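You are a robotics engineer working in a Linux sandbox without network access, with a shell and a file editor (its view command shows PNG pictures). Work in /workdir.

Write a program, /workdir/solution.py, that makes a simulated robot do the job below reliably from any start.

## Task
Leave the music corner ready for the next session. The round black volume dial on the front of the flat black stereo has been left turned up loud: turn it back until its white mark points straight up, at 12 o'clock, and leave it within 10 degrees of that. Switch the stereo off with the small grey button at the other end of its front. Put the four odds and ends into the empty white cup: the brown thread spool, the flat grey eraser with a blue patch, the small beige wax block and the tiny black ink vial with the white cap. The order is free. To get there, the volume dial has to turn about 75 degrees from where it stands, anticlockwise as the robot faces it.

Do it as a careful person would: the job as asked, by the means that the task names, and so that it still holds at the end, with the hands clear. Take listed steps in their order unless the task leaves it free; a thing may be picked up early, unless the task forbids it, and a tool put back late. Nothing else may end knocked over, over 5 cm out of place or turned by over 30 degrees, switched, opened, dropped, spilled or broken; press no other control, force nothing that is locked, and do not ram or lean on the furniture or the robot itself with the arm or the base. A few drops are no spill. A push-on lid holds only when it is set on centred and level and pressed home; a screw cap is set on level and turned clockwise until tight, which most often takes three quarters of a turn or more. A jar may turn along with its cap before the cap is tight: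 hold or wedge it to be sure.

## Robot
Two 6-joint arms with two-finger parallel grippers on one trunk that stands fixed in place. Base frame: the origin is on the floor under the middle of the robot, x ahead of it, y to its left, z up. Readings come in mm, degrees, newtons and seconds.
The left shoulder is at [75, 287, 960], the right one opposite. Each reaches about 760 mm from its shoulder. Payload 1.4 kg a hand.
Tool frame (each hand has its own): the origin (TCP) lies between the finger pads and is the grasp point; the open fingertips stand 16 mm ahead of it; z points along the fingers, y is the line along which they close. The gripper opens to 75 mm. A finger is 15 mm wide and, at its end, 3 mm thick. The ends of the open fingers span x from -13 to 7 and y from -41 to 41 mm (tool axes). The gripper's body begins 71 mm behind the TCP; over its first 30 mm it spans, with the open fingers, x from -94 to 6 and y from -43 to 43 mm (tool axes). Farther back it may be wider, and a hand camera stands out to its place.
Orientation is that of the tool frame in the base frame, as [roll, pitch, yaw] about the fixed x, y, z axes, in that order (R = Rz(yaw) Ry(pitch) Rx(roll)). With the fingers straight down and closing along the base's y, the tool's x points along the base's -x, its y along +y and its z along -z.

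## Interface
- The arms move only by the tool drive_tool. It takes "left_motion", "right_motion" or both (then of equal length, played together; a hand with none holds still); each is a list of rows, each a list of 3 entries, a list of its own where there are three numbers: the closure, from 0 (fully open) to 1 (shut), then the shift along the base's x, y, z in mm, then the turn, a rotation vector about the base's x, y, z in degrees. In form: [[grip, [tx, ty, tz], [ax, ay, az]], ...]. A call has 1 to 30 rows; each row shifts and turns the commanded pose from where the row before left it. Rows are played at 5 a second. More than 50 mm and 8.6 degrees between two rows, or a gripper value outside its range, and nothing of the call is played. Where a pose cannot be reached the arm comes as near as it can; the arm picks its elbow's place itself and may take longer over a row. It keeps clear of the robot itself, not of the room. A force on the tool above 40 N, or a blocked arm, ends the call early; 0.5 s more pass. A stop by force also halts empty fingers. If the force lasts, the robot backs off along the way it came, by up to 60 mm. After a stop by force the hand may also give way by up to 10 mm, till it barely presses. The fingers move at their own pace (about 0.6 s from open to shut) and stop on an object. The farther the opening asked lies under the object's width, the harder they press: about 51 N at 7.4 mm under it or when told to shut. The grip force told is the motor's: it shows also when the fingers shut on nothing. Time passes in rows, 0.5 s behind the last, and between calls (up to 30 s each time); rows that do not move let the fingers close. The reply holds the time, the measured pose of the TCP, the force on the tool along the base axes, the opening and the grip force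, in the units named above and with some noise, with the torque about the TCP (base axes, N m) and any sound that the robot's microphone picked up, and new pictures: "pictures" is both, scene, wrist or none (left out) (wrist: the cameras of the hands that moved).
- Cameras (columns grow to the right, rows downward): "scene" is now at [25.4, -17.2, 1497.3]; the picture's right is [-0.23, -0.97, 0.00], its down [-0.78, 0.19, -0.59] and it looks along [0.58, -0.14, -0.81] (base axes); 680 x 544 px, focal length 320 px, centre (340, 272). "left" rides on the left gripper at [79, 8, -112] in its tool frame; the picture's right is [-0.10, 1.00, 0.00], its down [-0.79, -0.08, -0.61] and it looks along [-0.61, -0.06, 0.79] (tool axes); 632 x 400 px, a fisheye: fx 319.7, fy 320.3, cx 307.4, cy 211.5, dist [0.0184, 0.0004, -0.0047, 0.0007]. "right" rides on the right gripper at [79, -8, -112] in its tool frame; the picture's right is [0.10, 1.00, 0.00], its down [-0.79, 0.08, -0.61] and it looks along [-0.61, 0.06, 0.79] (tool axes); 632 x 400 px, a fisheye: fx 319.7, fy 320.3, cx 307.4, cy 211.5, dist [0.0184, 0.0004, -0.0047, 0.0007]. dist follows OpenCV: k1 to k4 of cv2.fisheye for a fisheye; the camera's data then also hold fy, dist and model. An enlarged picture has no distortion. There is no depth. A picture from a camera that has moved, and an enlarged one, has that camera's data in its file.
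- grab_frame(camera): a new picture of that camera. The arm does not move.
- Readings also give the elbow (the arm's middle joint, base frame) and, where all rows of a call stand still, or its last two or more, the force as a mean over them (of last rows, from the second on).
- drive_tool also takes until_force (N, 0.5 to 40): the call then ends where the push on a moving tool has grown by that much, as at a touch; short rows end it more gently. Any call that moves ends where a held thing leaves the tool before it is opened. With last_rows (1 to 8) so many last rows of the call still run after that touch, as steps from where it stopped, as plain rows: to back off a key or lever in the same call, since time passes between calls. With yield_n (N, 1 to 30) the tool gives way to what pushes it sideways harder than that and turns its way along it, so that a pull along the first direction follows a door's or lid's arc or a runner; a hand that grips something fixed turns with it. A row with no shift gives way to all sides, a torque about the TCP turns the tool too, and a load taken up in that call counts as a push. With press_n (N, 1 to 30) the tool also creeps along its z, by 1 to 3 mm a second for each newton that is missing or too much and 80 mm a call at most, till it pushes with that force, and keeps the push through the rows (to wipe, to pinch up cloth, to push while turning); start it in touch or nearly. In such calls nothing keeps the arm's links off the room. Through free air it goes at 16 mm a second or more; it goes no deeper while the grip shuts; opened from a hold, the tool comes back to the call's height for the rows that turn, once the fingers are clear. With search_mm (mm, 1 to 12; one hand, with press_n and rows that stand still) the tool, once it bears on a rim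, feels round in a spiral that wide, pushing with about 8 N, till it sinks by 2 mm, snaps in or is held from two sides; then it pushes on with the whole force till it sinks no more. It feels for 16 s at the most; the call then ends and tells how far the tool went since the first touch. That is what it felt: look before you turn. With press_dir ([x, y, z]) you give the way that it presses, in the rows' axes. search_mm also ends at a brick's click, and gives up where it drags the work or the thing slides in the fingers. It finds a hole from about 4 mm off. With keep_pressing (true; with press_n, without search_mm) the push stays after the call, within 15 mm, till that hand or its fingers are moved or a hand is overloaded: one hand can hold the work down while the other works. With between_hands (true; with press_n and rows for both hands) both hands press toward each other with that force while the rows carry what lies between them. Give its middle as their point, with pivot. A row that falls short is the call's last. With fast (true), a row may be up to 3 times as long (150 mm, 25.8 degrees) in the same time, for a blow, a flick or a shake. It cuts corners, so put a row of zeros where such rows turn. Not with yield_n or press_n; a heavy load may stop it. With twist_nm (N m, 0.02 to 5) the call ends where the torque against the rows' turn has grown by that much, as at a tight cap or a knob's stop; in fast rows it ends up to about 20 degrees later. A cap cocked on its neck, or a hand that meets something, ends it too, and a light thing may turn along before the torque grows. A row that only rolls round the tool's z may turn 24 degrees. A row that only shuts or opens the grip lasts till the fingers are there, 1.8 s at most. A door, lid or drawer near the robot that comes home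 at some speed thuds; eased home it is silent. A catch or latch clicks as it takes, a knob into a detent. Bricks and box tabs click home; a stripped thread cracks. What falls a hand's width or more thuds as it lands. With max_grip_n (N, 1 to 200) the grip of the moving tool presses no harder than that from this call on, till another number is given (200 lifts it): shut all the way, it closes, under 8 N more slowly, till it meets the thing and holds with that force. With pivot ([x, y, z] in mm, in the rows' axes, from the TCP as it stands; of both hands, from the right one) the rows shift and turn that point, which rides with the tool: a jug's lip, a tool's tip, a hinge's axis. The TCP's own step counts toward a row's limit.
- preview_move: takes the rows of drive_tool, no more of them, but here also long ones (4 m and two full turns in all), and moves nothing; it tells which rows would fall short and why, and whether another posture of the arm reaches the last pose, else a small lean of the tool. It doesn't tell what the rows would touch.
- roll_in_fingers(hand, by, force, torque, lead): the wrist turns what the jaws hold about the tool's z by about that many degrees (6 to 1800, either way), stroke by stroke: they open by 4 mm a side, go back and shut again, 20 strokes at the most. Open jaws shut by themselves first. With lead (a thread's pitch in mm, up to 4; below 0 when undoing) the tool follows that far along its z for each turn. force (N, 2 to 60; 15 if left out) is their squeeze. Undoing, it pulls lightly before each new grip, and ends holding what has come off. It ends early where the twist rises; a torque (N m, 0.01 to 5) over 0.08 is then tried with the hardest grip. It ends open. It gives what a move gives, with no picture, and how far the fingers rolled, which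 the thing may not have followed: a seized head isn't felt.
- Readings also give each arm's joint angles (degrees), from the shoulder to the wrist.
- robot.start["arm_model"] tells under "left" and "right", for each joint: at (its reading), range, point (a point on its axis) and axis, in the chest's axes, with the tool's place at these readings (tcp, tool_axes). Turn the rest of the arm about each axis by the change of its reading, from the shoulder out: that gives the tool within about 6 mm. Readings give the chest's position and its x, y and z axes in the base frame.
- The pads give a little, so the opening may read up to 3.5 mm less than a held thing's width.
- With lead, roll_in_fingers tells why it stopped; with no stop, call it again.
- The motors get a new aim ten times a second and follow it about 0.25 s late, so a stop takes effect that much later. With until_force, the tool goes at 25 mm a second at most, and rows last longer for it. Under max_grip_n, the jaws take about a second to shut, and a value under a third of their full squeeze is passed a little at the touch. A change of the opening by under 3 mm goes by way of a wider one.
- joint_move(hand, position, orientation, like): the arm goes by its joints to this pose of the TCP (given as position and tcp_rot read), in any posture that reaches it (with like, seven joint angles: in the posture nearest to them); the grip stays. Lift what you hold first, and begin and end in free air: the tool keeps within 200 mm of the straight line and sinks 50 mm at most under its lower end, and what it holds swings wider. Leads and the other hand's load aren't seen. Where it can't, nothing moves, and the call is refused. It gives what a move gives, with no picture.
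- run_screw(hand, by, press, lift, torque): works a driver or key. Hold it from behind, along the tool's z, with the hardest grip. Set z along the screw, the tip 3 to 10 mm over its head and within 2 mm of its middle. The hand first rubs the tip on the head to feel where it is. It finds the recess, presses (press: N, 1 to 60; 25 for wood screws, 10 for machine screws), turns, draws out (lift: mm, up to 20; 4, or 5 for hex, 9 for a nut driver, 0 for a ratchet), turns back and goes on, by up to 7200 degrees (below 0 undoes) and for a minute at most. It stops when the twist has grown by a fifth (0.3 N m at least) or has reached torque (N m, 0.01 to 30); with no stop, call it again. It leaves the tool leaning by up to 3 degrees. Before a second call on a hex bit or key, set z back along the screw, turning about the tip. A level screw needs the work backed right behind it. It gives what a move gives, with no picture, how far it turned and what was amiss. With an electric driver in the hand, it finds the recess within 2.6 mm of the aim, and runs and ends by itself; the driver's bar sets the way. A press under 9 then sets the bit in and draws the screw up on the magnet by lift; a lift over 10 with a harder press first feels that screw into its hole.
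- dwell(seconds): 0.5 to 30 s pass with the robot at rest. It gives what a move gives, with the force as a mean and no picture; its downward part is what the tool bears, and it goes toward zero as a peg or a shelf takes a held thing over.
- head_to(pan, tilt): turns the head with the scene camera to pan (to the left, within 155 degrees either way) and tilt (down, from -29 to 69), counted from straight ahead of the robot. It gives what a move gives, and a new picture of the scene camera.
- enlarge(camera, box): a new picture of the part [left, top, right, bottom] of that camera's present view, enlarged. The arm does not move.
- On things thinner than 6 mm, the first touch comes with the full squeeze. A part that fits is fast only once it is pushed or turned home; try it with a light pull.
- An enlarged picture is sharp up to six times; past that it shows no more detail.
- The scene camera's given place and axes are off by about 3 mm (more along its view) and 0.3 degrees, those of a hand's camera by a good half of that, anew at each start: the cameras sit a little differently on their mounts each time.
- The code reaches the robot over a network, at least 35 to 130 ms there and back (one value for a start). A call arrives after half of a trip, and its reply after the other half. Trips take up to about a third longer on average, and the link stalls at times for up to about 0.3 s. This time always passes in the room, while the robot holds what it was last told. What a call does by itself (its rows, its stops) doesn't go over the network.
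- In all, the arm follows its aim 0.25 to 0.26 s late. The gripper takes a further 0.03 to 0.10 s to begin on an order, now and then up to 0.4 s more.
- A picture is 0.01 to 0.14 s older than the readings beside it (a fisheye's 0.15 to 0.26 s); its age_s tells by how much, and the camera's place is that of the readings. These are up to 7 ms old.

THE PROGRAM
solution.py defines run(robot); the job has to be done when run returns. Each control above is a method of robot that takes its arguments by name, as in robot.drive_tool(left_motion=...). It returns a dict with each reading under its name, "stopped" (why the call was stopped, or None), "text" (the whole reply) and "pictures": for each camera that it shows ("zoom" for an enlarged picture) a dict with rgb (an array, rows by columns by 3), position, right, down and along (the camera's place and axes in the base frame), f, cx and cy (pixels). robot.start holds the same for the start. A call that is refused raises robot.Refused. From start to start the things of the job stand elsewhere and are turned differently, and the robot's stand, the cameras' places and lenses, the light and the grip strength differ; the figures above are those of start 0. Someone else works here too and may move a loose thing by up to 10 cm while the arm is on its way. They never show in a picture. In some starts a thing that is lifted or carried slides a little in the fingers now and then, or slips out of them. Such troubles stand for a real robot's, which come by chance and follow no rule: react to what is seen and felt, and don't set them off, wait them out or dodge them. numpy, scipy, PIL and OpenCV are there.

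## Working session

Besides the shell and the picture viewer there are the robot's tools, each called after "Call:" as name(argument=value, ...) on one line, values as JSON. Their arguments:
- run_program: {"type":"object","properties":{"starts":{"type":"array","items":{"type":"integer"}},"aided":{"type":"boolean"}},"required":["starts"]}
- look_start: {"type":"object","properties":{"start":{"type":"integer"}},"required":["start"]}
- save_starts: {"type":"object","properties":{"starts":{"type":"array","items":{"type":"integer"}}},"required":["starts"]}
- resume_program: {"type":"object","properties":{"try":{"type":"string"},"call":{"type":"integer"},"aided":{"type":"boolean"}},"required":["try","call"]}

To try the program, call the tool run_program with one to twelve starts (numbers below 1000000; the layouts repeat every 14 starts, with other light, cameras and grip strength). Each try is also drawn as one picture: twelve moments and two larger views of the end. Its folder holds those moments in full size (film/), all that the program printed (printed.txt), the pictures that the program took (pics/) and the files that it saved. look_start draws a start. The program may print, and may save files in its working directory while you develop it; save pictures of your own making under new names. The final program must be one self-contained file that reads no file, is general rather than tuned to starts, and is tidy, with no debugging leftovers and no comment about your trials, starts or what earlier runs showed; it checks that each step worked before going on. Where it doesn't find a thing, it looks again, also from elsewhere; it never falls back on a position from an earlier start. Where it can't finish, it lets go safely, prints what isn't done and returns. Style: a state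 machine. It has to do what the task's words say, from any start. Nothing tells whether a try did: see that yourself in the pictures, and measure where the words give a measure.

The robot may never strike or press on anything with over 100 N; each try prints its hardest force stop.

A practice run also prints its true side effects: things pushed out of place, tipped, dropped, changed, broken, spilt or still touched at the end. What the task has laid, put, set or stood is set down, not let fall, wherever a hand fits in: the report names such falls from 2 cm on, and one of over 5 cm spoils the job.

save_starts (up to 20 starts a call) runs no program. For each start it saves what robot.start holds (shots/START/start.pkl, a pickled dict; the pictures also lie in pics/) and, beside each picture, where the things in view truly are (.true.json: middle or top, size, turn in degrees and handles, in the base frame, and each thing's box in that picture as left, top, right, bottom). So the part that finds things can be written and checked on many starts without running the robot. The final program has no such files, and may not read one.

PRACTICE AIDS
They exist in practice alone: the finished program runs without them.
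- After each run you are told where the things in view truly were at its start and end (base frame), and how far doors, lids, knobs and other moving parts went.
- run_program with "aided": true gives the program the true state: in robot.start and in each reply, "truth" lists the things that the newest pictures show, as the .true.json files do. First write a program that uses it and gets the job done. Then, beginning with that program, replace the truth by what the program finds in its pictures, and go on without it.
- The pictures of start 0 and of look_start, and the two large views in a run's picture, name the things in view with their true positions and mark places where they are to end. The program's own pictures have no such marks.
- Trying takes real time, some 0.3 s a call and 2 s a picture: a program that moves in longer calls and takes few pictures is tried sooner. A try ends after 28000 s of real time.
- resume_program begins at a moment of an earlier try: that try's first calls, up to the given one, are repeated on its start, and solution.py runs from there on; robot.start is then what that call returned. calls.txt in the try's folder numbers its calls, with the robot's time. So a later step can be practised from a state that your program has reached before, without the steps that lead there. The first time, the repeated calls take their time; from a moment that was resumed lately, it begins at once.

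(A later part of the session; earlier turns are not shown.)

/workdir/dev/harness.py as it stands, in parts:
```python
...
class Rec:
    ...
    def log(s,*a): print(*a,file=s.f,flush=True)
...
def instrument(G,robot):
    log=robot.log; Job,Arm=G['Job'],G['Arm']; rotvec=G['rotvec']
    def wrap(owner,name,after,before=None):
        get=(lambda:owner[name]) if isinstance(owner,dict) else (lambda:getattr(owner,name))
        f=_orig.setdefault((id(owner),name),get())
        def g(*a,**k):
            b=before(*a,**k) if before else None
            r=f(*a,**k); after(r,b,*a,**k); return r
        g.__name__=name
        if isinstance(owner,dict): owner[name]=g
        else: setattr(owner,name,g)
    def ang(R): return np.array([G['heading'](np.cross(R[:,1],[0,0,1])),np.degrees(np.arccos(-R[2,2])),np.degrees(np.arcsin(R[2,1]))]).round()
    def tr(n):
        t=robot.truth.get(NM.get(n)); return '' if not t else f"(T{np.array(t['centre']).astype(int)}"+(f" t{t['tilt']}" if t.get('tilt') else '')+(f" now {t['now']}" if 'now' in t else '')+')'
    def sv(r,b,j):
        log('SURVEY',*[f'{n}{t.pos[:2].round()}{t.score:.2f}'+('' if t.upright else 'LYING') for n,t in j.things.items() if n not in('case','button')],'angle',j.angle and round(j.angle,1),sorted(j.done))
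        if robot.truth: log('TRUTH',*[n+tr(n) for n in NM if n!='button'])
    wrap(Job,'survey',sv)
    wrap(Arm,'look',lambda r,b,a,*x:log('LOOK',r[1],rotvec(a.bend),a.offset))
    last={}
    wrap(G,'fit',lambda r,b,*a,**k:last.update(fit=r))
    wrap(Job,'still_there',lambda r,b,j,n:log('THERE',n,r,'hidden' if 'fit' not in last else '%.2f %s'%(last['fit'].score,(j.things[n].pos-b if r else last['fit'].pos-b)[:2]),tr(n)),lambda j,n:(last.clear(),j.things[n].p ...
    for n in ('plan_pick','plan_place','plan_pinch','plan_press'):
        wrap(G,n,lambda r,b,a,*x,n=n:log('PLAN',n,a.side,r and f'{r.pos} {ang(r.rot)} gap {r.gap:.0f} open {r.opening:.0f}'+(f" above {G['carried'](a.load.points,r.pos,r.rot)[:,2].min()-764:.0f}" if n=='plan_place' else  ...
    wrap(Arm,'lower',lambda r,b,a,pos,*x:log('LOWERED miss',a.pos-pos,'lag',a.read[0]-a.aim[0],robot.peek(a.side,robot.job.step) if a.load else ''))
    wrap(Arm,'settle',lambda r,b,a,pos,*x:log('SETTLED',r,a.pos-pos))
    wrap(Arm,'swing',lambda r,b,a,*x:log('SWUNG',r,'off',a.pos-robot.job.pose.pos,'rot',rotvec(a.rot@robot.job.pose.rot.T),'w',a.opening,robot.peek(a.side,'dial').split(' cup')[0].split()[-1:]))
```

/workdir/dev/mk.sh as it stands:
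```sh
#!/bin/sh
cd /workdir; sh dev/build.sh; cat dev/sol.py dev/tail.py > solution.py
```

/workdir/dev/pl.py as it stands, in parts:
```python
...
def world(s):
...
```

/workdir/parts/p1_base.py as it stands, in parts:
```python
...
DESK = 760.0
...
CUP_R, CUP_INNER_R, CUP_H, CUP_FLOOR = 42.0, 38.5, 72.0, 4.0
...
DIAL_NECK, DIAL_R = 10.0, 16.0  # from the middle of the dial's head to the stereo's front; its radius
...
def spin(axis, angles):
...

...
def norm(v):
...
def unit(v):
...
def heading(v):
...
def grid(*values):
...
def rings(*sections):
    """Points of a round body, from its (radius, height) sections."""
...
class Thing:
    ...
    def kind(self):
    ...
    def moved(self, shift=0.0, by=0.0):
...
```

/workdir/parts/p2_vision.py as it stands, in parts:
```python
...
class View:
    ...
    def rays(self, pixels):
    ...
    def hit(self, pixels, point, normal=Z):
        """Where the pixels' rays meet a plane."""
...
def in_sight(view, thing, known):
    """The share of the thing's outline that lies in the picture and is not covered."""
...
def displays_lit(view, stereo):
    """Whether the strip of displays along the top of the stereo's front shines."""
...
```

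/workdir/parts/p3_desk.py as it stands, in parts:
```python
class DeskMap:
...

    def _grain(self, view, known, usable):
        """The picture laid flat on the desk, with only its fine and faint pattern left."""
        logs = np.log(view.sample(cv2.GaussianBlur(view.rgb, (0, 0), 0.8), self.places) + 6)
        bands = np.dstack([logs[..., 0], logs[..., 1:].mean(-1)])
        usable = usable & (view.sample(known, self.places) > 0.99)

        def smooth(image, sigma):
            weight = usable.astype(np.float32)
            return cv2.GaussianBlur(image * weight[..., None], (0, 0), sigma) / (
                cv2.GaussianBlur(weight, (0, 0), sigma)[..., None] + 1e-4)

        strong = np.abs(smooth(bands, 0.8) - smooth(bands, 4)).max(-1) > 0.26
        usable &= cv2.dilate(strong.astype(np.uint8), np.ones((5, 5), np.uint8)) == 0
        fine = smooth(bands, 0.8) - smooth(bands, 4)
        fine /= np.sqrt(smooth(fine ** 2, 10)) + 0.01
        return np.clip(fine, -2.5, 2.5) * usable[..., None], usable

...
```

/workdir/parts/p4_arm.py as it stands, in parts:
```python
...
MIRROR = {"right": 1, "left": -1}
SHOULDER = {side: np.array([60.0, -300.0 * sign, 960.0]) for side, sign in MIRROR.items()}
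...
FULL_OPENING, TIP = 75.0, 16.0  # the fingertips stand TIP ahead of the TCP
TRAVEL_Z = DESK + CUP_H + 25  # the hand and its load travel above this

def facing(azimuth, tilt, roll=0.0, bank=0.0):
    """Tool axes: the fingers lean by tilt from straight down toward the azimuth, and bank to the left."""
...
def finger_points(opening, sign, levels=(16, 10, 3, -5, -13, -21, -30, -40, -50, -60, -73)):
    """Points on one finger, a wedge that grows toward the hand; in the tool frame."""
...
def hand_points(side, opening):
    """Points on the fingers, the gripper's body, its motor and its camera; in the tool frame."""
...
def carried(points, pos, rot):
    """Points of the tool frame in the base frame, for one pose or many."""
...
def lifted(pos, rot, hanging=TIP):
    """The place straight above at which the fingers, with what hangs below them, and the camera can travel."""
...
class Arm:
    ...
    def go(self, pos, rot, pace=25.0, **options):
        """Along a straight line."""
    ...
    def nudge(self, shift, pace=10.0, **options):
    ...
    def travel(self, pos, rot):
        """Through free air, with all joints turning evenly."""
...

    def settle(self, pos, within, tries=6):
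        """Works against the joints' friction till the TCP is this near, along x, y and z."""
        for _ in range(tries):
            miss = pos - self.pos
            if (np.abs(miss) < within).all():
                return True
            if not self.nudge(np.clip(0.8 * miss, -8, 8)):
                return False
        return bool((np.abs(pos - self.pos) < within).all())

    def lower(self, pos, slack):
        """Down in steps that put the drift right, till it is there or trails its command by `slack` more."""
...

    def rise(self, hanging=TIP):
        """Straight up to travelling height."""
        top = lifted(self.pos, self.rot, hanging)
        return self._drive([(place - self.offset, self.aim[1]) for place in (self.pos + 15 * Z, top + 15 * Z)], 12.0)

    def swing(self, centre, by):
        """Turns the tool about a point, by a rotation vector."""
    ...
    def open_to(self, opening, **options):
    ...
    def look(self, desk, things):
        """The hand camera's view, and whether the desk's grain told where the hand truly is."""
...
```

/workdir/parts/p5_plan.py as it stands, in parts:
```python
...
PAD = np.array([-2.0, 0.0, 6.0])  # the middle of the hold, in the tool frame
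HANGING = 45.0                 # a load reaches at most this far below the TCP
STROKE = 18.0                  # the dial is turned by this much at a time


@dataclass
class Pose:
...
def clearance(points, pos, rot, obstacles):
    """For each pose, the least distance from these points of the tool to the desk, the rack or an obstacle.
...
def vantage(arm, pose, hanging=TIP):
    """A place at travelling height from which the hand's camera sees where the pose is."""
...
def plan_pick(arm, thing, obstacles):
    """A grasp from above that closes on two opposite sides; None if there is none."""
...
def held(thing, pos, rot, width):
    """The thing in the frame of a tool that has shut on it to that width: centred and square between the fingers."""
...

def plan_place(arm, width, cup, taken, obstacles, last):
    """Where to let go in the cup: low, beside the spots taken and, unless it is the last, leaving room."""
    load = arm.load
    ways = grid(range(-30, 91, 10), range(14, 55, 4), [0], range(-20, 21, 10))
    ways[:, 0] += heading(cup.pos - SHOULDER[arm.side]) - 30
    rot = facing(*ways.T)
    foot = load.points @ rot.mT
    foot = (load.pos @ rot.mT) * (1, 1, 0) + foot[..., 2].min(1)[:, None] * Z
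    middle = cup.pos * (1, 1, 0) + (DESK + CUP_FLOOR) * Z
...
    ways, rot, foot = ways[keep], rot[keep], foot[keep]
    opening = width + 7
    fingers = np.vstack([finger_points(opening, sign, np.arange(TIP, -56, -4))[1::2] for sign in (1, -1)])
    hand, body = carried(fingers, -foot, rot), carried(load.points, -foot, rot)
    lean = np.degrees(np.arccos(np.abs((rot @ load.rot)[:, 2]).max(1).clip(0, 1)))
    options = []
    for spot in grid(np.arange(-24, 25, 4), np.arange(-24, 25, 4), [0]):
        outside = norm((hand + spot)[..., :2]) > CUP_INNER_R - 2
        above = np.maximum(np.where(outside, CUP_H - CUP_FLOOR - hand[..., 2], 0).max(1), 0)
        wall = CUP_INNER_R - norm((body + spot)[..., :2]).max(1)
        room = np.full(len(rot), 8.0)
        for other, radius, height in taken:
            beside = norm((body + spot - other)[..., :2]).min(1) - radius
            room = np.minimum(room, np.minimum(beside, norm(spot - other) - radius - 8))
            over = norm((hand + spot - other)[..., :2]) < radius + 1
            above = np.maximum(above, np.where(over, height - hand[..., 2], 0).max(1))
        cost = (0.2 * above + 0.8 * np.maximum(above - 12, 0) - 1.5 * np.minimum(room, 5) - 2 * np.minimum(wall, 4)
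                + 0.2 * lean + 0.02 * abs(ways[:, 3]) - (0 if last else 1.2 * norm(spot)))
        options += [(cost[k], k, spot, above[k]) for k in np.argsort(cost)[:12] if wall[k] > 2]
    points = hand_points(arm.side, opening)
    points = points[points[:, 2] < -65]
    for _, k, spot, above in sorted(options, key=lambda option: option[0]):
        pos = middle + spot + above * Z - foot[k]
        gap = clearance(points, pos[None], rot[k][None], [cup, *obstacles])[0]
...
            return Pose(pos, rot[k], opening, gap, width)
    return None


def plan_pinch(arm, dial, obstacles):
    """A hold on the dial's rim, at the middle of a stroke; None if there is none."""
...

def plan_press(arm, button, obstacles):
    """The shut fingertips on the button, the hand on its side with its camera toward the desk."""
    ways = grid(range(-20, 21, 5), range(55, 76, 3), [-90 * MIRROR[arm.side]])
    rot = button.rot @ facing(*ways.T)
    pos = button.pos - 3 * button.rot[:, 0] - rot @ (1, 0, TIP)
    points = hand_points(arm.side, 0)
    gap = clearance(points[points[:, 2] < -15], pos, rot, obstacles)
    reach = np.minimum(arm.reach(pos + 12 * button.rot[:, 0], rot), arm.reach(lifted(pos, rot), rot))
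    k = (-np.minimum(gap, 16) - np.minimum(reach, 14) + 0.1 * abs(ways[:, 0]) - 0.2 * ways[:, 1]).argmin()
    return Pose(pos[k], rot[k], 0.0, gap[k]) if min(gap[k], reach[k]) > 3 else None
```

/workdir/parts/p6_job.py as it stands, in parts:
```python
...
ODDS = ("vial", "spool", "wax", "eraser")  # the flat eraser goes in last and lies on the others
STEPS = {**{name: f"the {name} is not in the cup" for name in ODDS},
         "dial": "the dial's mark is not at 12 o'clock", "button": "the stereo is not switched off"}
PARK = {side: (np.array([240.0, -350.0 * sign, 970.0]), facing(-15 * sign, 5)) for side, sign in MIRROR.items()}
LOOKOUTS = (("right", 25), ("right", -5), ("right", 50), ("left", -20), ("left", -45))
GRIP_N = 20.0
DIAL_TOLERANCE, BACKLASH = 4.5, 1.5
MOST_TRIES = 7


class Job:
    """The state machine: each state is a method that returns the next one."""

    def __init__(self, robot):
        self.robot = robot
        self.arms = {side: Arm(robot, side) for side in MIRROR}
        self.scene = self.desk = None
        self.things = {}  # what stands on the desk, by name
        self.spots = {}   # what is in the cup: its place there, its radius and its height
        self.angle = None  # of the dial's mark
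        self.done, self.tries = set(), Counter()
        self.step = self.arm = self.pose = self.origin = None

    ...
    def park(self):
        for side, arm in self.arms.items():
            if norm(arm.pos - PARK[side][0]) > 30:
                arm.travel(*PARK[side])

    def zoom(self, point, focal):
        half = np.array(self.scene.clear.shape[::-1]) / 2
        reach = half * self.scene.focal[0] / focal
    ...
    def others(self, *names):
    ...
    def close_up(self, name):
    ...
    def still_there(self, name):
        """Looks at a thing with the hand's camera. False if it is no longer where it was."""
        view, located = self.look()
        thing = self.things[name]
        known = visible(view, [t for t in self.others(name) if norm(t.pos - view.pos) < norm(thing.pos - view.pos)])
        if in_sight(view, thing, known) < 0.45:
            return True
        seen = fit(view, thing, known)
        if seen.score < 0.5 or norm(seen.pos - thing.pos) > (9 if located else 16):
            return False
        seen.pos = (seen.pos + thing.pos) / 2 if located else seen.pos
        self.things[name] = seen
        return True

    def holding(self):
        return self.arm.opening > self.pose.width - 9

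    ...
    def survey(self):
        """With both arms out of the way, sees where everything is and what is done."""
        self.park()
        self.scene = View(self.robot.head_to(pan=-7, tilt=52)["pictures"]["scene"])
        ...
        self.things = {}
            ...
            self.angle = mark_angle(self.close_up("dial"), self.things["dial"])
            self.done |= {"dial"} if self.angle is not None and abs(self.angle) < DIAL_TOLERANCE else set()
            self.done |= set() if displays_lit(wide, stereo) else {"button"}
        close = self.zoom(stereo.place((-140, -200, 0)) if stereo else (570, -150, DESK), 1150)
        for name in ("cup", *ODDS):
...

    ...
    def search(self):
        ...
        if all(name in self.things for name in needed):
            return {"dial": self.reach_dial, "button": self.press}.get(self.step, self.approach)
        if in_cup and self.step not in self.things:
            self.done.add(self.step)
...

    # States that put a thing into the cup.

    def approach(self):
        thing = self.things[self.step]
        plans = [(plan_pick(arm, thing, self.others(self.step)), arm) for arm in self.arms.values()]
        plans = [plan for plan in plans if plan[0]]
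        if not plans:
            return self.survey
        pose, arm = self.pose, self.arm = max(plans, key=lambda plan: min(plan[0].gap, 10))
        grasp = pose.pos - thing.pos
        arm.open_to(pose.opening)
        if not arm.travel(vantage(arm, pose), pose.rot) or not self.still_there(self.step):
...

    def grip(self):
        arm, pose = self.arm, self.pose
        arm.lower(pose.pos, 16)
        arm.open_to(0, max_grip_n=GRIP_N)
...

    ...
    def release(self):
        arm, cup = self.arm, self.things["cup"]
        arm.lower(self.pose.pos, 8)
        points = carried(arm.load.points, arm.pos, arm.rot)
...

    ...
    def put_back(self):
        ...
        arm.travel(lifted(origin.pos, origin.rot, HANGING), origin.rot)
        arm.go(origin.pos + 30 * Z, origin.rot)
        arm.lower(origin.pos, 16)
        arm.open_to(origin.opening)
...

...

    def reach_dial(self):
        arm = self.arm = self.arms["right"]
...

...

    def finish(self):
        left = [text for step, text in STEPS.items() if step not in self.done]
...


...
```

```bash
cd /workdir
python - <<'E'
s=open('parts/p3_desk.py').read()
s=s.replace('''    def _grain''','''    def holds(self, points):
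        """Whether the desk lies under these points."""
        cell = np.round((points[..., :2] - self.places[0, 0, :2]) / self.CELL).astype(int)
        inside = np.clip(cell, 0, np.array(self.top.shape) - 1)
        return (self.top[inside[..., 0], inside[..., 1]] > 0) & (cell == inside).all(-1)

    def backdrop(self, view):
        """Mask of the pixels that have the desk behind them."""
        pixels = np.dstack(np.indices(view.clear.shape)[::-1])
        return self.holds(view.hit(pixels, DESK * Z)) & (view.rays(pixels)[..., 2] < -0.05)

    def _grain''',1)
open('parts/p3_desk.py','w').write(s)

s=open('parts/p4_arm.py').read()
a=s.index("    def settle"); b=s.index("    def rise")
s=s[:a]+'''    def _correct(self, miss):
        """A step toward making good a miss that never leads the command far from the tool, as it may be touching."""
        lead = self.aim[0] - self.read[0]
        return np.clip(np.clip(0.75 * miss, -6, 6), np.minimum(-MOST_LEAD - lead, 0), np.maximum(MOST_LEAD - lead, 0))

    def settle(self, pos, within, tries=6):
        """Works against the joints' friction till the TCP is this near, along x, y and z."""
        for _ in range(tries):
            if (np.abs(pos - self.pos) < within).all() or not self.nudge(self._correct(pos - self.pos)):
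                break

    def advance(self, pos, way, step, slack):
        """Along `way` to pos, in steps that put the drift right.

        Ends early at a click, or at a touch: where the tool trails its command by `slack` more than at first."""
        trail = (self.aim[0] - self.read[0]) @ way
        for _ in range(20):
            miss = pos - self.pos
            if miss @ way < 1.2 or (self.aim[0] - self.read[0]) @ way > trail + slack:
                break
            shift = np.clip(miss @ way, 2.5, step) * way + self._correct(miss - (miss @ way) * way)
            if not self.nudge(shift) or "click" in self.reply["text"]:
                break

'''+s[b:]
s=s.replace("TRAVEL_Z =","MOST_LEAD = np.array([10.0, 10.0, 20.0])  # of the command over the tool, when it puts a miss right\nTRAVEL_Z =")
open('parts/p4_arm.py','w').write(s)

s=open('parts/p5_plan.py').read()
a=s.index("def plan_place"); b=s.index("def plan_press")
s=s[:a]+'''def plan_place(arm, width, cup, taken, obstacles, last):
    """Where to let go in the cup: low, beside the spots taken and leaving room; the last thing on top of them."""
    ways = grid(range(-60, 61, 12), range(14, 55, 4), [0], range(-12, 13, 12))
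    rot = spin(Z, heading(cup.pos - SHOULDER[arm.side])) @ facing(*ways.T)
    foot = (rot @ arm.load.pos) * (1, 1, 0) + (arm.load.points @ rot.mT)[..., 2].min(1)[:, None] * Z
    middle = cup.pos * (1, 1, 0) + (DESK + CUP_FLOOR) * Z
    keep = np.minimum(arm.reach(middle - foot, rot), arm.reach(lifted(middle - foot, rot, HANGING), rot)) > 0
    ways, rot, foot = ways[keep], rot[keep], foot[keep]
    opening = width + 7
    fingers = np.vstack([finger_points(opening, sign, np.arange(TIP, -56, -4))[1::2] for sign in (1, -1)])
    hand, body = carried(fingers, -foot, rot), carried(arm.load.points, -foot, rot)
    lean = np.degrees(np.arccos(np.abs((rot @ arm.load.rot)[:, 2]).max(1).clip(0, 1)))
    awkward = 0.25 * lean + 0.03 * abs(ways[:, 0]) + 0.1 * abs(ways[:, 3])
    options = []
    for spot in grid(np.arange(-24, 25, 4), np.arange(-24, 25, 4), [0]):
        outside = norm((hand + spot)[..., :2]) > CUP_INNER_R - 3
        above = np.where(outside, CUP_H - CUP_FLOOR - hand[..., 2], 0).max(1)
        wall = CUP_INNER_R - norm((body + spot)[..., :2]).max(1)
        room = np.full(len(rot), 8.0)
        for other, radius, height in taken:
            beside = np.minimum(norm((body + spot - other)[..., :2]).min(1), norm(spot - other) - 10) - radius
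            over = norm((hand + spot - other)[..., :2]) < radius + 1
            above = np.maximum(above, np.where(over, height - hand[..., 2], 0).max(1))
            above = np.maximum(above, np.where(beside < 0, height, 0))
            room = np.minimum(room, beside)
        cost = awkward + 0.2 * above + 0.6 * np.maximum(above - 15, 0) - 2 * np.minimum(wall, 5)
        cost += 0.3 * norm(spot) if last else -1.2 * norm(spot) - 1.5 * np.minimum(room, 5)
        options += [(cost[k], k, spot + above[k] * Z) for k in np.argsort(cost)[:12] if wall[k] > 2]
    points = hand_points(arm.side, opening)
    for _, k, spot in sorted(options, key=lambda option: option[0]):
        pos = middle + spot - foot[k]
        gap = clearance(points[points[:, 2] < -65], pos[None], rot[k][None], [cup, *obstacles])[0]
        if gap > 8 and min(arm.reach(pos - 8 * Z, rot[k]), arm.reach(lifted(pos, rot[k], HANGING), rot[k])) > 4:
            return Pose(pos, rot[k], opening, gap, width)
    return None


def plan_shift(arm, cup, shift, obstacles):
    """A hold on the cup's wall, just under its rim, by which it can be shifted; None if there is none."""
    azimuth, tilt, side = grid(range(-60, 61, 10), range(16, 49, 4), (-1, 1)).T
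    rot = spin(Z, heading(cup.pos - SHOULDER[arm.side])) @ facing(azimuth, tilt)
    pos = cup.pos + (CUP_H / 2 - 4) * Z + (CUP_R - 2) * side[:, None] * rot[..., 1] - rot @ PAD
    opening = 24.0
    points = hand_points(arm.side, opening)
    gap = np.minimum(*[clearance(points, pos + end, rot, obstacles) for end in (0, shift)])
    reach = np.min([arm.reach(place, rot) for end in (0, shift)
                    for place in (pos + end - 8 * Z, lifted(pos + end, rot))], 0)
    k = (-np.minimum(gap, 16) - np.minimum(reach, 14) + 0.1 * abs(tilt - 24) + 0.04 * abs(azimuth)).argmin()
    return Pose(pos[k], rot[k], opening, gap[k], CUP_R - CUP_INNER_R) if min(gap[k], reach[k]) > 4 else None


def way_in(rot, dial):
    """The direction in which the fingers come to the dial: steeply, so that they pass on either side of it."""
    return unit(rot[..., 2] - 0.4 * dial.rot[:, 0])


def plan_pinch(arm, dial, obstacles):
    """A square hold on the dial's rim, at the middle of a stroke; None if there is none."""
    axis, opening = dial.rot[:, 0], 2 * DIAL_R + 13
    roll, tilt, askew = grid(range(-48, 49, 6), range(42, 57, 2), range(-9, 10, 3)).T
    rot = dial.rot @ spin(X, roll) @ facing(askew, tilt)
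    points = hand_points(arm.side, opening)
    tips, rest = points[points[:, 2] > 0], points[points[:, 2] < -15]
    offset = -rot @ (-1, 0, 12)
    offset += (DIAL_NECK - 2.5 - (carried(tips, offset, rot) @ axis).max(1))[:, None] * axis
    poses = [(dial.pos + (offset - back * way_in(rot, dial)) @ end.T, end @ rot)
             for end in spin(axis, (-STROKE / 2, STROKE / 2)) for back in (0, RUN_UP)]
    reach = np.min([arm.reach(*pose) for pose in poses] + [arm.reach(lifted(*poses[1]), poses[1][1])], 0)
    chosen = np.flatnonzero(reach > 4)
    loose = [thing for thing in obstacles if thing.name != "case"]
    gap = np.min([clearance(rest, pos[chosen], axes[chosen], loose) for pos, axes in poses], 0)
    awkward = 0.7 * abs(askew) + 0.04 * abs(roll) + 0.2 * abs(tilt - 48) - 0.3 * np.minimum(reach, 12)
    if not len(chosen) or gap.max() < 3:
        return None
    k = (awkward[chosen] - 1.5 * np.minimum(gap, 14)).argmin()
    return Pose(dial.pos + offset[chosen[k]], rot[chosen[k]], opening, gap[k], 2 * DIAL_R)


'''+s[b:]
s=s.replace("STROKE = 18.0                  # the dial is turned by this much at a time\n","STROKE = 18.0                  # the dial is turned by this much at a time\nRUN_UP = 28.0                  # the last part of the way to the dial\n")
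open('parts/p5_plan.py','w').write(s)

s=open('parts/p6_job.py').read()
s=s.replace("        if in_sight(view, thing, known) < 0.45:","        known *= self.desk.backdrop(view)\n        if in_sight(view, thing, known) < 0.45:")
s=s.replace('''        for side, arm in self.arms.items():
            if norm(arm.pos - PARK[side][0]) > 30:
                arm.travel(*PARK[side])
''','''        for side, arm in self.arms.items():
            if norm(arm.pos - PARK[side][0]) > 30:
                arm.travel(*PARK[side])
                if norm(arm.aim[0] - arm.read[0]) > 14:
                    arm.aim = arm.read
''')
s=s.replace("self.scene = self.desk = None","self.scene = self.desk = self.cup_home = None")
s=s.replace('''        thing = self.things[self.step]
        plans = [(plan_pick(arm, thing, self.others(self.step)), arm) for arm in self.arms.values()]
        plans = [plan for plan in plans if plan[0]]
        if not plans:
            return self.survey
        pose, arm = self.pose, self.arm = max(plans, key=lambda plan: min(plan[0].gap, 10))
        grasp = pose.pos - thing.pos
''','''        pose, arm = self.pose, self.arm
        grasp = pose.pos - self.things[self.step].pos
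''')
s=s.replace('''            return {"dial": self.reach_dial, "button": self.press}.get(self.step, self.approach)
''','''            return self.plan
''')
s=s.replace('''    # States that put a thing into the cup.
''','''    def plan(self):
        """Chooses the hand and its pose for the step; where the cup is in the way, has it shifted first."""
        self.pose, self.arm = self.best_pose(self.others(self.step))
        if (self.pose is None or self.pose.gap < GOOD_GAP) and "cup" in self.things:
            self.shift = self.best_shift()
            if self.shift is not None:
                return self.shift_cup
        if self.pose is None:
            self.tries[self.step] += 2
            return self.survey
        return {"dial": self.reach_dial, "button": self.press}.get(self.step, self.approach)

    def shift_cup(self):
        pose, arm = self.pose, self.arm = self.shift_hold(self.shift)
        if not self.come_over("cup"):
            return self.withdraw
        arm.advance(pose.pos, -Z, 12, 12)
        arm.open_to(0, max_grip_n=GRIP_N)
        if 1 < arm.opening < 12:
            goal = arm.pos + self.shift
            arm.nudge(14 * Z)
            arm.nudge(self.shift)
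            arm.advance(goal - 3 * Z, -Z, 5, 14)
        arm.open_to(pose.opening)
        return self.withdraw

    # States that put a thing into the cup.
''')
a=s.index("    def approach(self):"); b=s.index("    def grip(self):")
s=s[:a]+'''    def approach(self):
        return self.grip if self.come_over(self.step) else self.withdraw

'''+s[b:]
s=s.replace('''    def holding(self):''','''    def come_over(self, name):
        """Brings the open fingers just over the planned hold. False if the thing is no longer there."""
        arm, pose = self.arm, self.pose
        hold = pose.pos - self.things[name].pos
        height = self.things[name].points[:, 2].max() + TIP + 10
        arm.open_to(pose.opening)
        if not (arm.travel(vantage(arm, pose), pose.rot) and self.still_there(name)):
            return False
        hover = (self.things[name].pos + hold) * (1, 1, 0) + height * Z
        if not (arm.go(lifted(hover, pose.rot), pose.rot) and arm.go(hover, pose.rot) and self.still_there(name)):
            return False
        pose.pos = self.things[name].pos + hold
        arm.settle(np.array([*pose.pos[:2], height - 3]), (2, 2, 8))
        return True

    def best_pose(self, obstacles):
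        """The pose for the present step, or None, and its arm."""
        planner, sides = {"dial": (plan_pinch, ["right"]), "button": (plan_press, ["left"])}.get(
            self.step, (plan_pick, MIRROR))
        return roomiest((planner(self.arms[side], self.things[self.step], obstacles), self.arms[side]) for side in sides)

    def shift_hold(self, shift):
        return roomiest((plan_shift(arm, self.things["cup"], shift, self.others("cup")), arm) for arm in self.arms.values())

    def best_shift(self):
        """A small shift of the cup to a free place on the desk that leaves the step enough room, or None."""
        cup, rest = self.things["cup"], self.others("cup", self.step)
        if self.cup_home is None or norm(cup.pos - self.cup_home) > MOST_SHIFT + 12:
            self.cup_home = cup.pos
        best, most = None, GOOD_GAP - 2 if self.pose is None else self.pose.gap + 3
        for distance in (0.6 * MOST_SHIFT, MOST_SHIFT):
            for shift in self.cup_home - cup.pos + spin(Z, range(0, 360, 30)) @ (distance, 0, 0):
                way = [cup.moved(shift * part) for part in (0.5, 1.0)]
                if (norm(shift) < 8 or not self.desk.holds(way[1].pos + rings((CUP_R + 10, 0))).all()
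                        or min(at.distance(t.points).min() for at in way for t in self.others("cup")) < 10):
                    continue
                pose = self.best_pose([way[1], *rest])[0]
                if pose and pose.gap > most and self.shift_hold(shift)[0]:
                    best, most = shift, pose.gap
            if most > GOOD_GAP + 3:
                break
        return best

    def holding(self):''')
s=s.replace('''class Job:''','''def roomiest(plans):
    """Of these (pose or None, arm), the first with enough room, else the one with most."""
    best = None, None
    for pose, arm in plans:
        if pose and (best[0] is None or pose.gap > best[0].gap):
            best = pose, arm
            if pose.gap >= GOOD_GAP:
                break
    return best


class Job:''')
s=s.replace("GRIP_N = 20.0\n","GRIP_N = 20.0\nGOOD_GAP = 10.0\nMOST_SHIFT = 40.0  # of the cup from its place, when it is in the way\n")
s=s.replace("self.step = self.arm = self.pose = self.origin = None","self.step = self.arm = self.pose = self.origin = self.shift = None")
s=s.replace("arm.lower(pose.pos, 16)","arm.advance(pose.pos, -Z, 12, 14)").replace("arm.lower(self.pose.pos, 8)","arm.advance(self.pose.pos, -Z, 8, 6)").replace("arm.lower(origin.pos, 16)","arm.advance(origin.pos, -Z, 8, 10)")
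s=s.replace("        arm.go(origin.pos + 30 * Z, origin.rot)\n","        self.look()\n        arm.go(origin.pos + 30 * Z, origin.rot)\n")
a=s.index("    def reach_dial"); b=s.index("    def finish")
s=s[:a]+'''    def come_before(self, way, run_up):
        """Brings the fingers to the start of the last part of the way. False if their true place isn't known."""
        arm, pose = self.arm, self.pose
        ready = pose.pos - run_up * way
        arm.open_to(pose.opening, max_grip_n=GRIP_N)
        if not arm.travel(lifted(ready, pose.rot), pose.rot):
            return False
        located = self.look()[1]
        if not arm.go(ready + 15 * Z, pose.rot) or not (self.look()[1] or located):
            return False
        arm.go(ready, pose.rot)
        arm.settle(ready, (3, 3, 4))
        return True

    def strokes(self):
        count = int(abs(self.angle) / STROKE) + 1
        return [self.angle / count + np.sign(self.angle) * BACKLASH] * count

    def reach_dial(self):
        if self.angle is None:
            return self.survey
        pose, dial = self.pose, self.things["dial"]
        start = spin(dial.rot[:, 0], self.strokes()[0] / 2)
        pose.pos, pose.rot = dial.pos + start @ (pose.pos - dial.pos), start @ pose.rot
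        return self.turn_dial if self.come_before(way_in(pose.rot, dial), RUN_UP) else self.withdraw

    def turn_dial(self):
        arm, pose, dial = self.arm, self.pose, self.things["dial"]
        axis = dial.rot[:, 0]
        arm.advance(pose.pos, way_in(pose.rot, dial), 7, 12)
        for count, stroke in enumerate(self.strokes()):
            if count:
                arm.open_to(pose.opening)
                arm.swing(dial.pos, stroke * axis)
                arm.settle(pose.pos, (3, 3, 3), tries=2)
            arm.open_to(0, max_grip_n=GRIP_N)
            if not -8 < arm.opening - pose.width < 4 or not arm.swing(dial.pos, -stroke * axis):
                break
        arm.open_to(pose.opening)
        arm.nudge(8 * Z - RUN_UP * way_in(arm.rot, dial))
        return self.withdraw

    def press(self):
        inward = self.things["button"].rot[:, 0]
        if self.come_before(inward, 20):
            self.arm.advance(self.pose.pos + 12 * inward, inward, 3, 9)
            self.arm.nudge(20 * Z - 25 * inward)
        return self.withdraw

'''+s[b:]
s=s.replace('''            self.done |= set() if displays_lit(wide, stereo) else {"button"}
''','''            if not displays_lit(wide, stereo):
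                self.done.add("button")
            elif "dial" in self.done or self.tries["dial"] >= MOST_TRIES:
                self.close_up("button")
''').replace('''            self.done |= {"dial"} if self.angle is not None and abs(self.angle) < DIAL_TOLERANCE else set()
''','''            if self.angle is not None and abs(self.angle) < DIAL_TOLERANCE + 2 * ("dial" in self.done):
                self.done.add("dial")
            else:
                self.done.discard("dial")
''').replace("DIAL_TOLERANCE, BACKLASH = 4.5, 1.5","DIAL_TOLERANCE, BACKLASH = 4.0, 0.5")
open('parts/p6_job.py','w').write(s)
s=open('dev/harness.py').read()
s=s.replace("wrap(Arm,'lower',lambda r,b,a,pos,*x:log('LOWERED miss'","wrap(Arm,'advance',lambda r,b,a,pos,*x:log('ADVANCED miss'").replace("wrap(Arm,'settle',lambda r,b,a,pos,*x:log('SETTLED',r,a.pos-pos))","wrap(Arm,'settle',lambda r,b,a,pos,*x,**k:log('SETTLED',a.pos-pos))")
s=s.replace("    for n in ('plan_pick','plan_place','plan_pinch','plan_press'):","    wrap(Job,'plan',lambda r,b,j:log('PLAN',j.step,r.__name__,j.pose and f'{j.arm.side} {j.pose.pos} {ang(j.pose.rot)} gap {j.pose.gap:.0f} open {j.pose.opening:.0f}',j.shift if r.__name__=='shift_cup' else ''))\n    for n in ('plan_place',):")
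open('dev/harness.py','w').write(s)
E
sh dev/mk.sh; cd dev; cat > pl4.py <<'E'
from pl import *
import pickle
class D:
    def holds(s,p): return p[...,0]-p[...,1]>370
for s in map(int,sys.argv[1].split(',')):
    T=world(s); j=Job.__new__(Job); j.arms={'right':A,'left':L}; j.things=T; j.desk=D(); j.cup_home=None; j.tries=Counter(); taken=[]; line=f'{s:2d} '; t0=time.time()
    for j.step in STEPS:
        r=j.plan()
        if r.__name__=='shift_cup':
            line+=f'|SHIFT{j.shift[:2]}'; T['cup']=T['cup'].moved(j.shift); r=j.plan()
        p=j.pose
        if p is None: line+=f'|{j.step} NONE'; continue
        line+=f'|{j.step[:2]}{j.arm.side[0]}{ang(p.rot)}g{p.gap:.0f}'
        if j.step in ODDS:
            t=T.pop(j.step); j.arm.load=held(t,p.pos,p.rot,p.width); q=plan_place(j.arm,p.width,T['cup'],taken,j.others('cup'),j.step=='eraser')
            if q is None: line+=' NOPLACE'; continue
            P=carried(j.arm.load.points,q.pos,q.rot); spot=(P.mean(0)-T['cup'].pos)*(1,1,0); taken.append((spot,t.kind.size[0]/2+1,t.kind.size[2]))
            line+=f'>{ang(q.rot)}r{norm(spot):.0f}f{P[:,2].min()-764:.0f}'
    print(line.replace('[ ','['),f'{time.time()-t0:.0f}s',flush=True)
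E
(python pl4.py 0,1,2,3,4,5,6 > /tmp/a.txt &  python pl4.py 7,8,9,10,11,12,13 > /tmp/b.txt; wait); cat /tmp/a.txt /tmp/b.txt | tr -s ' '
```

```text
 0 |vir[22 31 0]g17>[11 42 0]r20f22|spr[28 31 0]g36>[0 14 0]r16f27|war[-30 27 0]g42>[-36 32 -11]r16f14|err[28 45 12]g11>[11 42 0]r0f47|SHIFT[-0. -24.]|dir[-6 50 -5]g15|bul[-89 67 66]g18 15s
 1 |vir[9 27 0]g39>[29 38 0]r17f20|spr[9 27 0]g22>[41 14 0]r17f31|war[26 16 0]g15>[89 22 0]r18f24|err[57 44 0]g28>[-6 34 0]r9f37|dir[0 48 0]g26|bul[-89 67 66]g18 12s
 2 |vir[9 27 0]g39>[26 38 0]r17f20|spr[51 27 0]g12>[26 14 0]r18f31|war[13 27 0]g50>[-21 30 0]r18f33|err[36 31 0]g33>[2 25 0]r6f38|dir[9 51 17]g14|bul[-89 67 66]g18 10s
 3 |vir[7 27 0]g39>[29 38 0]r17f20|SHIFT[-21. -12.]|spl[-58 43 0]g15>[-85 46 0]r20f23|war[50 36 0]g14>[77 35 11]r17f14|err[36 43 0]g28>[29 45 0]r8f41|dir[0 56 29]g15|bul[-89 67 66]g18 21s
 4 |vir[9 27 0]g28>[43 38 0]r17f20|spr[33 27 0]g33>[43 17 0]r17f32|war[1 27 0]g53>[7 30 0]r20f37|err[-18 24 6]g13>[19 22 0]r4f37|SHIFT[-0. -40.]|dir[-9 50 -11]g15|bul[-89 67 66]g18 20s
 5 |vir[4 27 0]g39>[25 38 0]r17f20|spr[46 27 0]g14>[1 13 0]r16f27|war[57 27 0]g32>[-22 32 -11]r16f14|err[-70 23 11]g16>[25 17 0]r8f38|dir[0 48 6]g17|bul[-89 67 66]g18 11s
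 6 |vir[7 27 0]g15>[25 38 0]r17f20|spl[-64 48 0]g15>[-60 45 0]r18f23|war[-1 27 0]g33>[-10 26 0]r20f28|err[68 35 0]g32>[49 29 0]r8f37|dir[0 56 29]g14|bul[-89 67 66]g18 8s
 7 |vir[51 32 0]g14>[54 42 0]r20f22|spr[4 31 0]g18>[-41 38 0]r17f18|war[-12 27 0]g14>[6 26 0]r20f31|err[16 48 0]g17>[18 34 0]r0f48|SHIFT[12. 21.]|dir[9 52 23]g16|bul[-89 67 66]g18 14s
 8 |vir[-11 27 0]g16>[23 38 0]r17f20|spr[22 39 0]g18>[11 26 0]r16f33|war[43 27 0]g58>[-24 34 0]r18f32|err[10 48 0]g15>[23 34 0]r0f48|SHIFT[-12. 21.]|dir[10 53 29]g16|bul[-89 67 66]g18 11s
 9 |vir[9 27 0]g15>[66 38 0]r17f20|spr[33 27 0]g36>[-41 34 0]r17f18|war[14 27 0]g38>[6 26 0]r20f31|err[-42 32 6]g14>[54 30 0]r8f37|SHIFT[-0. -24.]|dir[-9 54 -17]g14|bul[-89 67 66]g18 15s
10 |vir[7 27 0]g25>[44 38 0]r17f20|spr[5 43 0]g18>[44 29 0]r17f34|war[-11 27 0]g43>[8 30 0]r20f37|err[-20 48 0]g17>[20 34 0]r0f48|SHIFT[20. 35.]|dir[3 55 29]g15|bul[-89 67 66]g18 10s
11 |vir[3 27 0]g38>[25 38 0]r17f20|spr[22 27 0]g12>[1 13 0]r16f27|war[-6 27 0]g17>[-34 32 -12]r16f14|err[21 32 0]g33>[-22 22 0]r8f37|dir[0 49 11]g18|bul[-89 67 66]g18 10s
12 |vir[4 27 0]g18>[26 38 0]r17f20|spr[28 31 0]g28>[14 14 0]r16f27|war[70 27 0]g31>[-21 32 -11]r18f14|err[-52 32 0]g14>[2 26 0]r6f38|SHIFT[20. -35.]|dir[-9 54 -17]g15|bul[-89 67 66]g18 19s
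13 |vir[15 32 0]g16>[54 42 0]r20f22|spr[33 27 0]g38>[-41 33 0]r17f18|war[-13 27 0]g56>[6 25 0]r20f31|err[11 27 0]g17>[54 17 0]r9f37|SHIFT[20. -35.]|dir[-6 52 -17]g16|bul[-89 67 66]g18 21s
```

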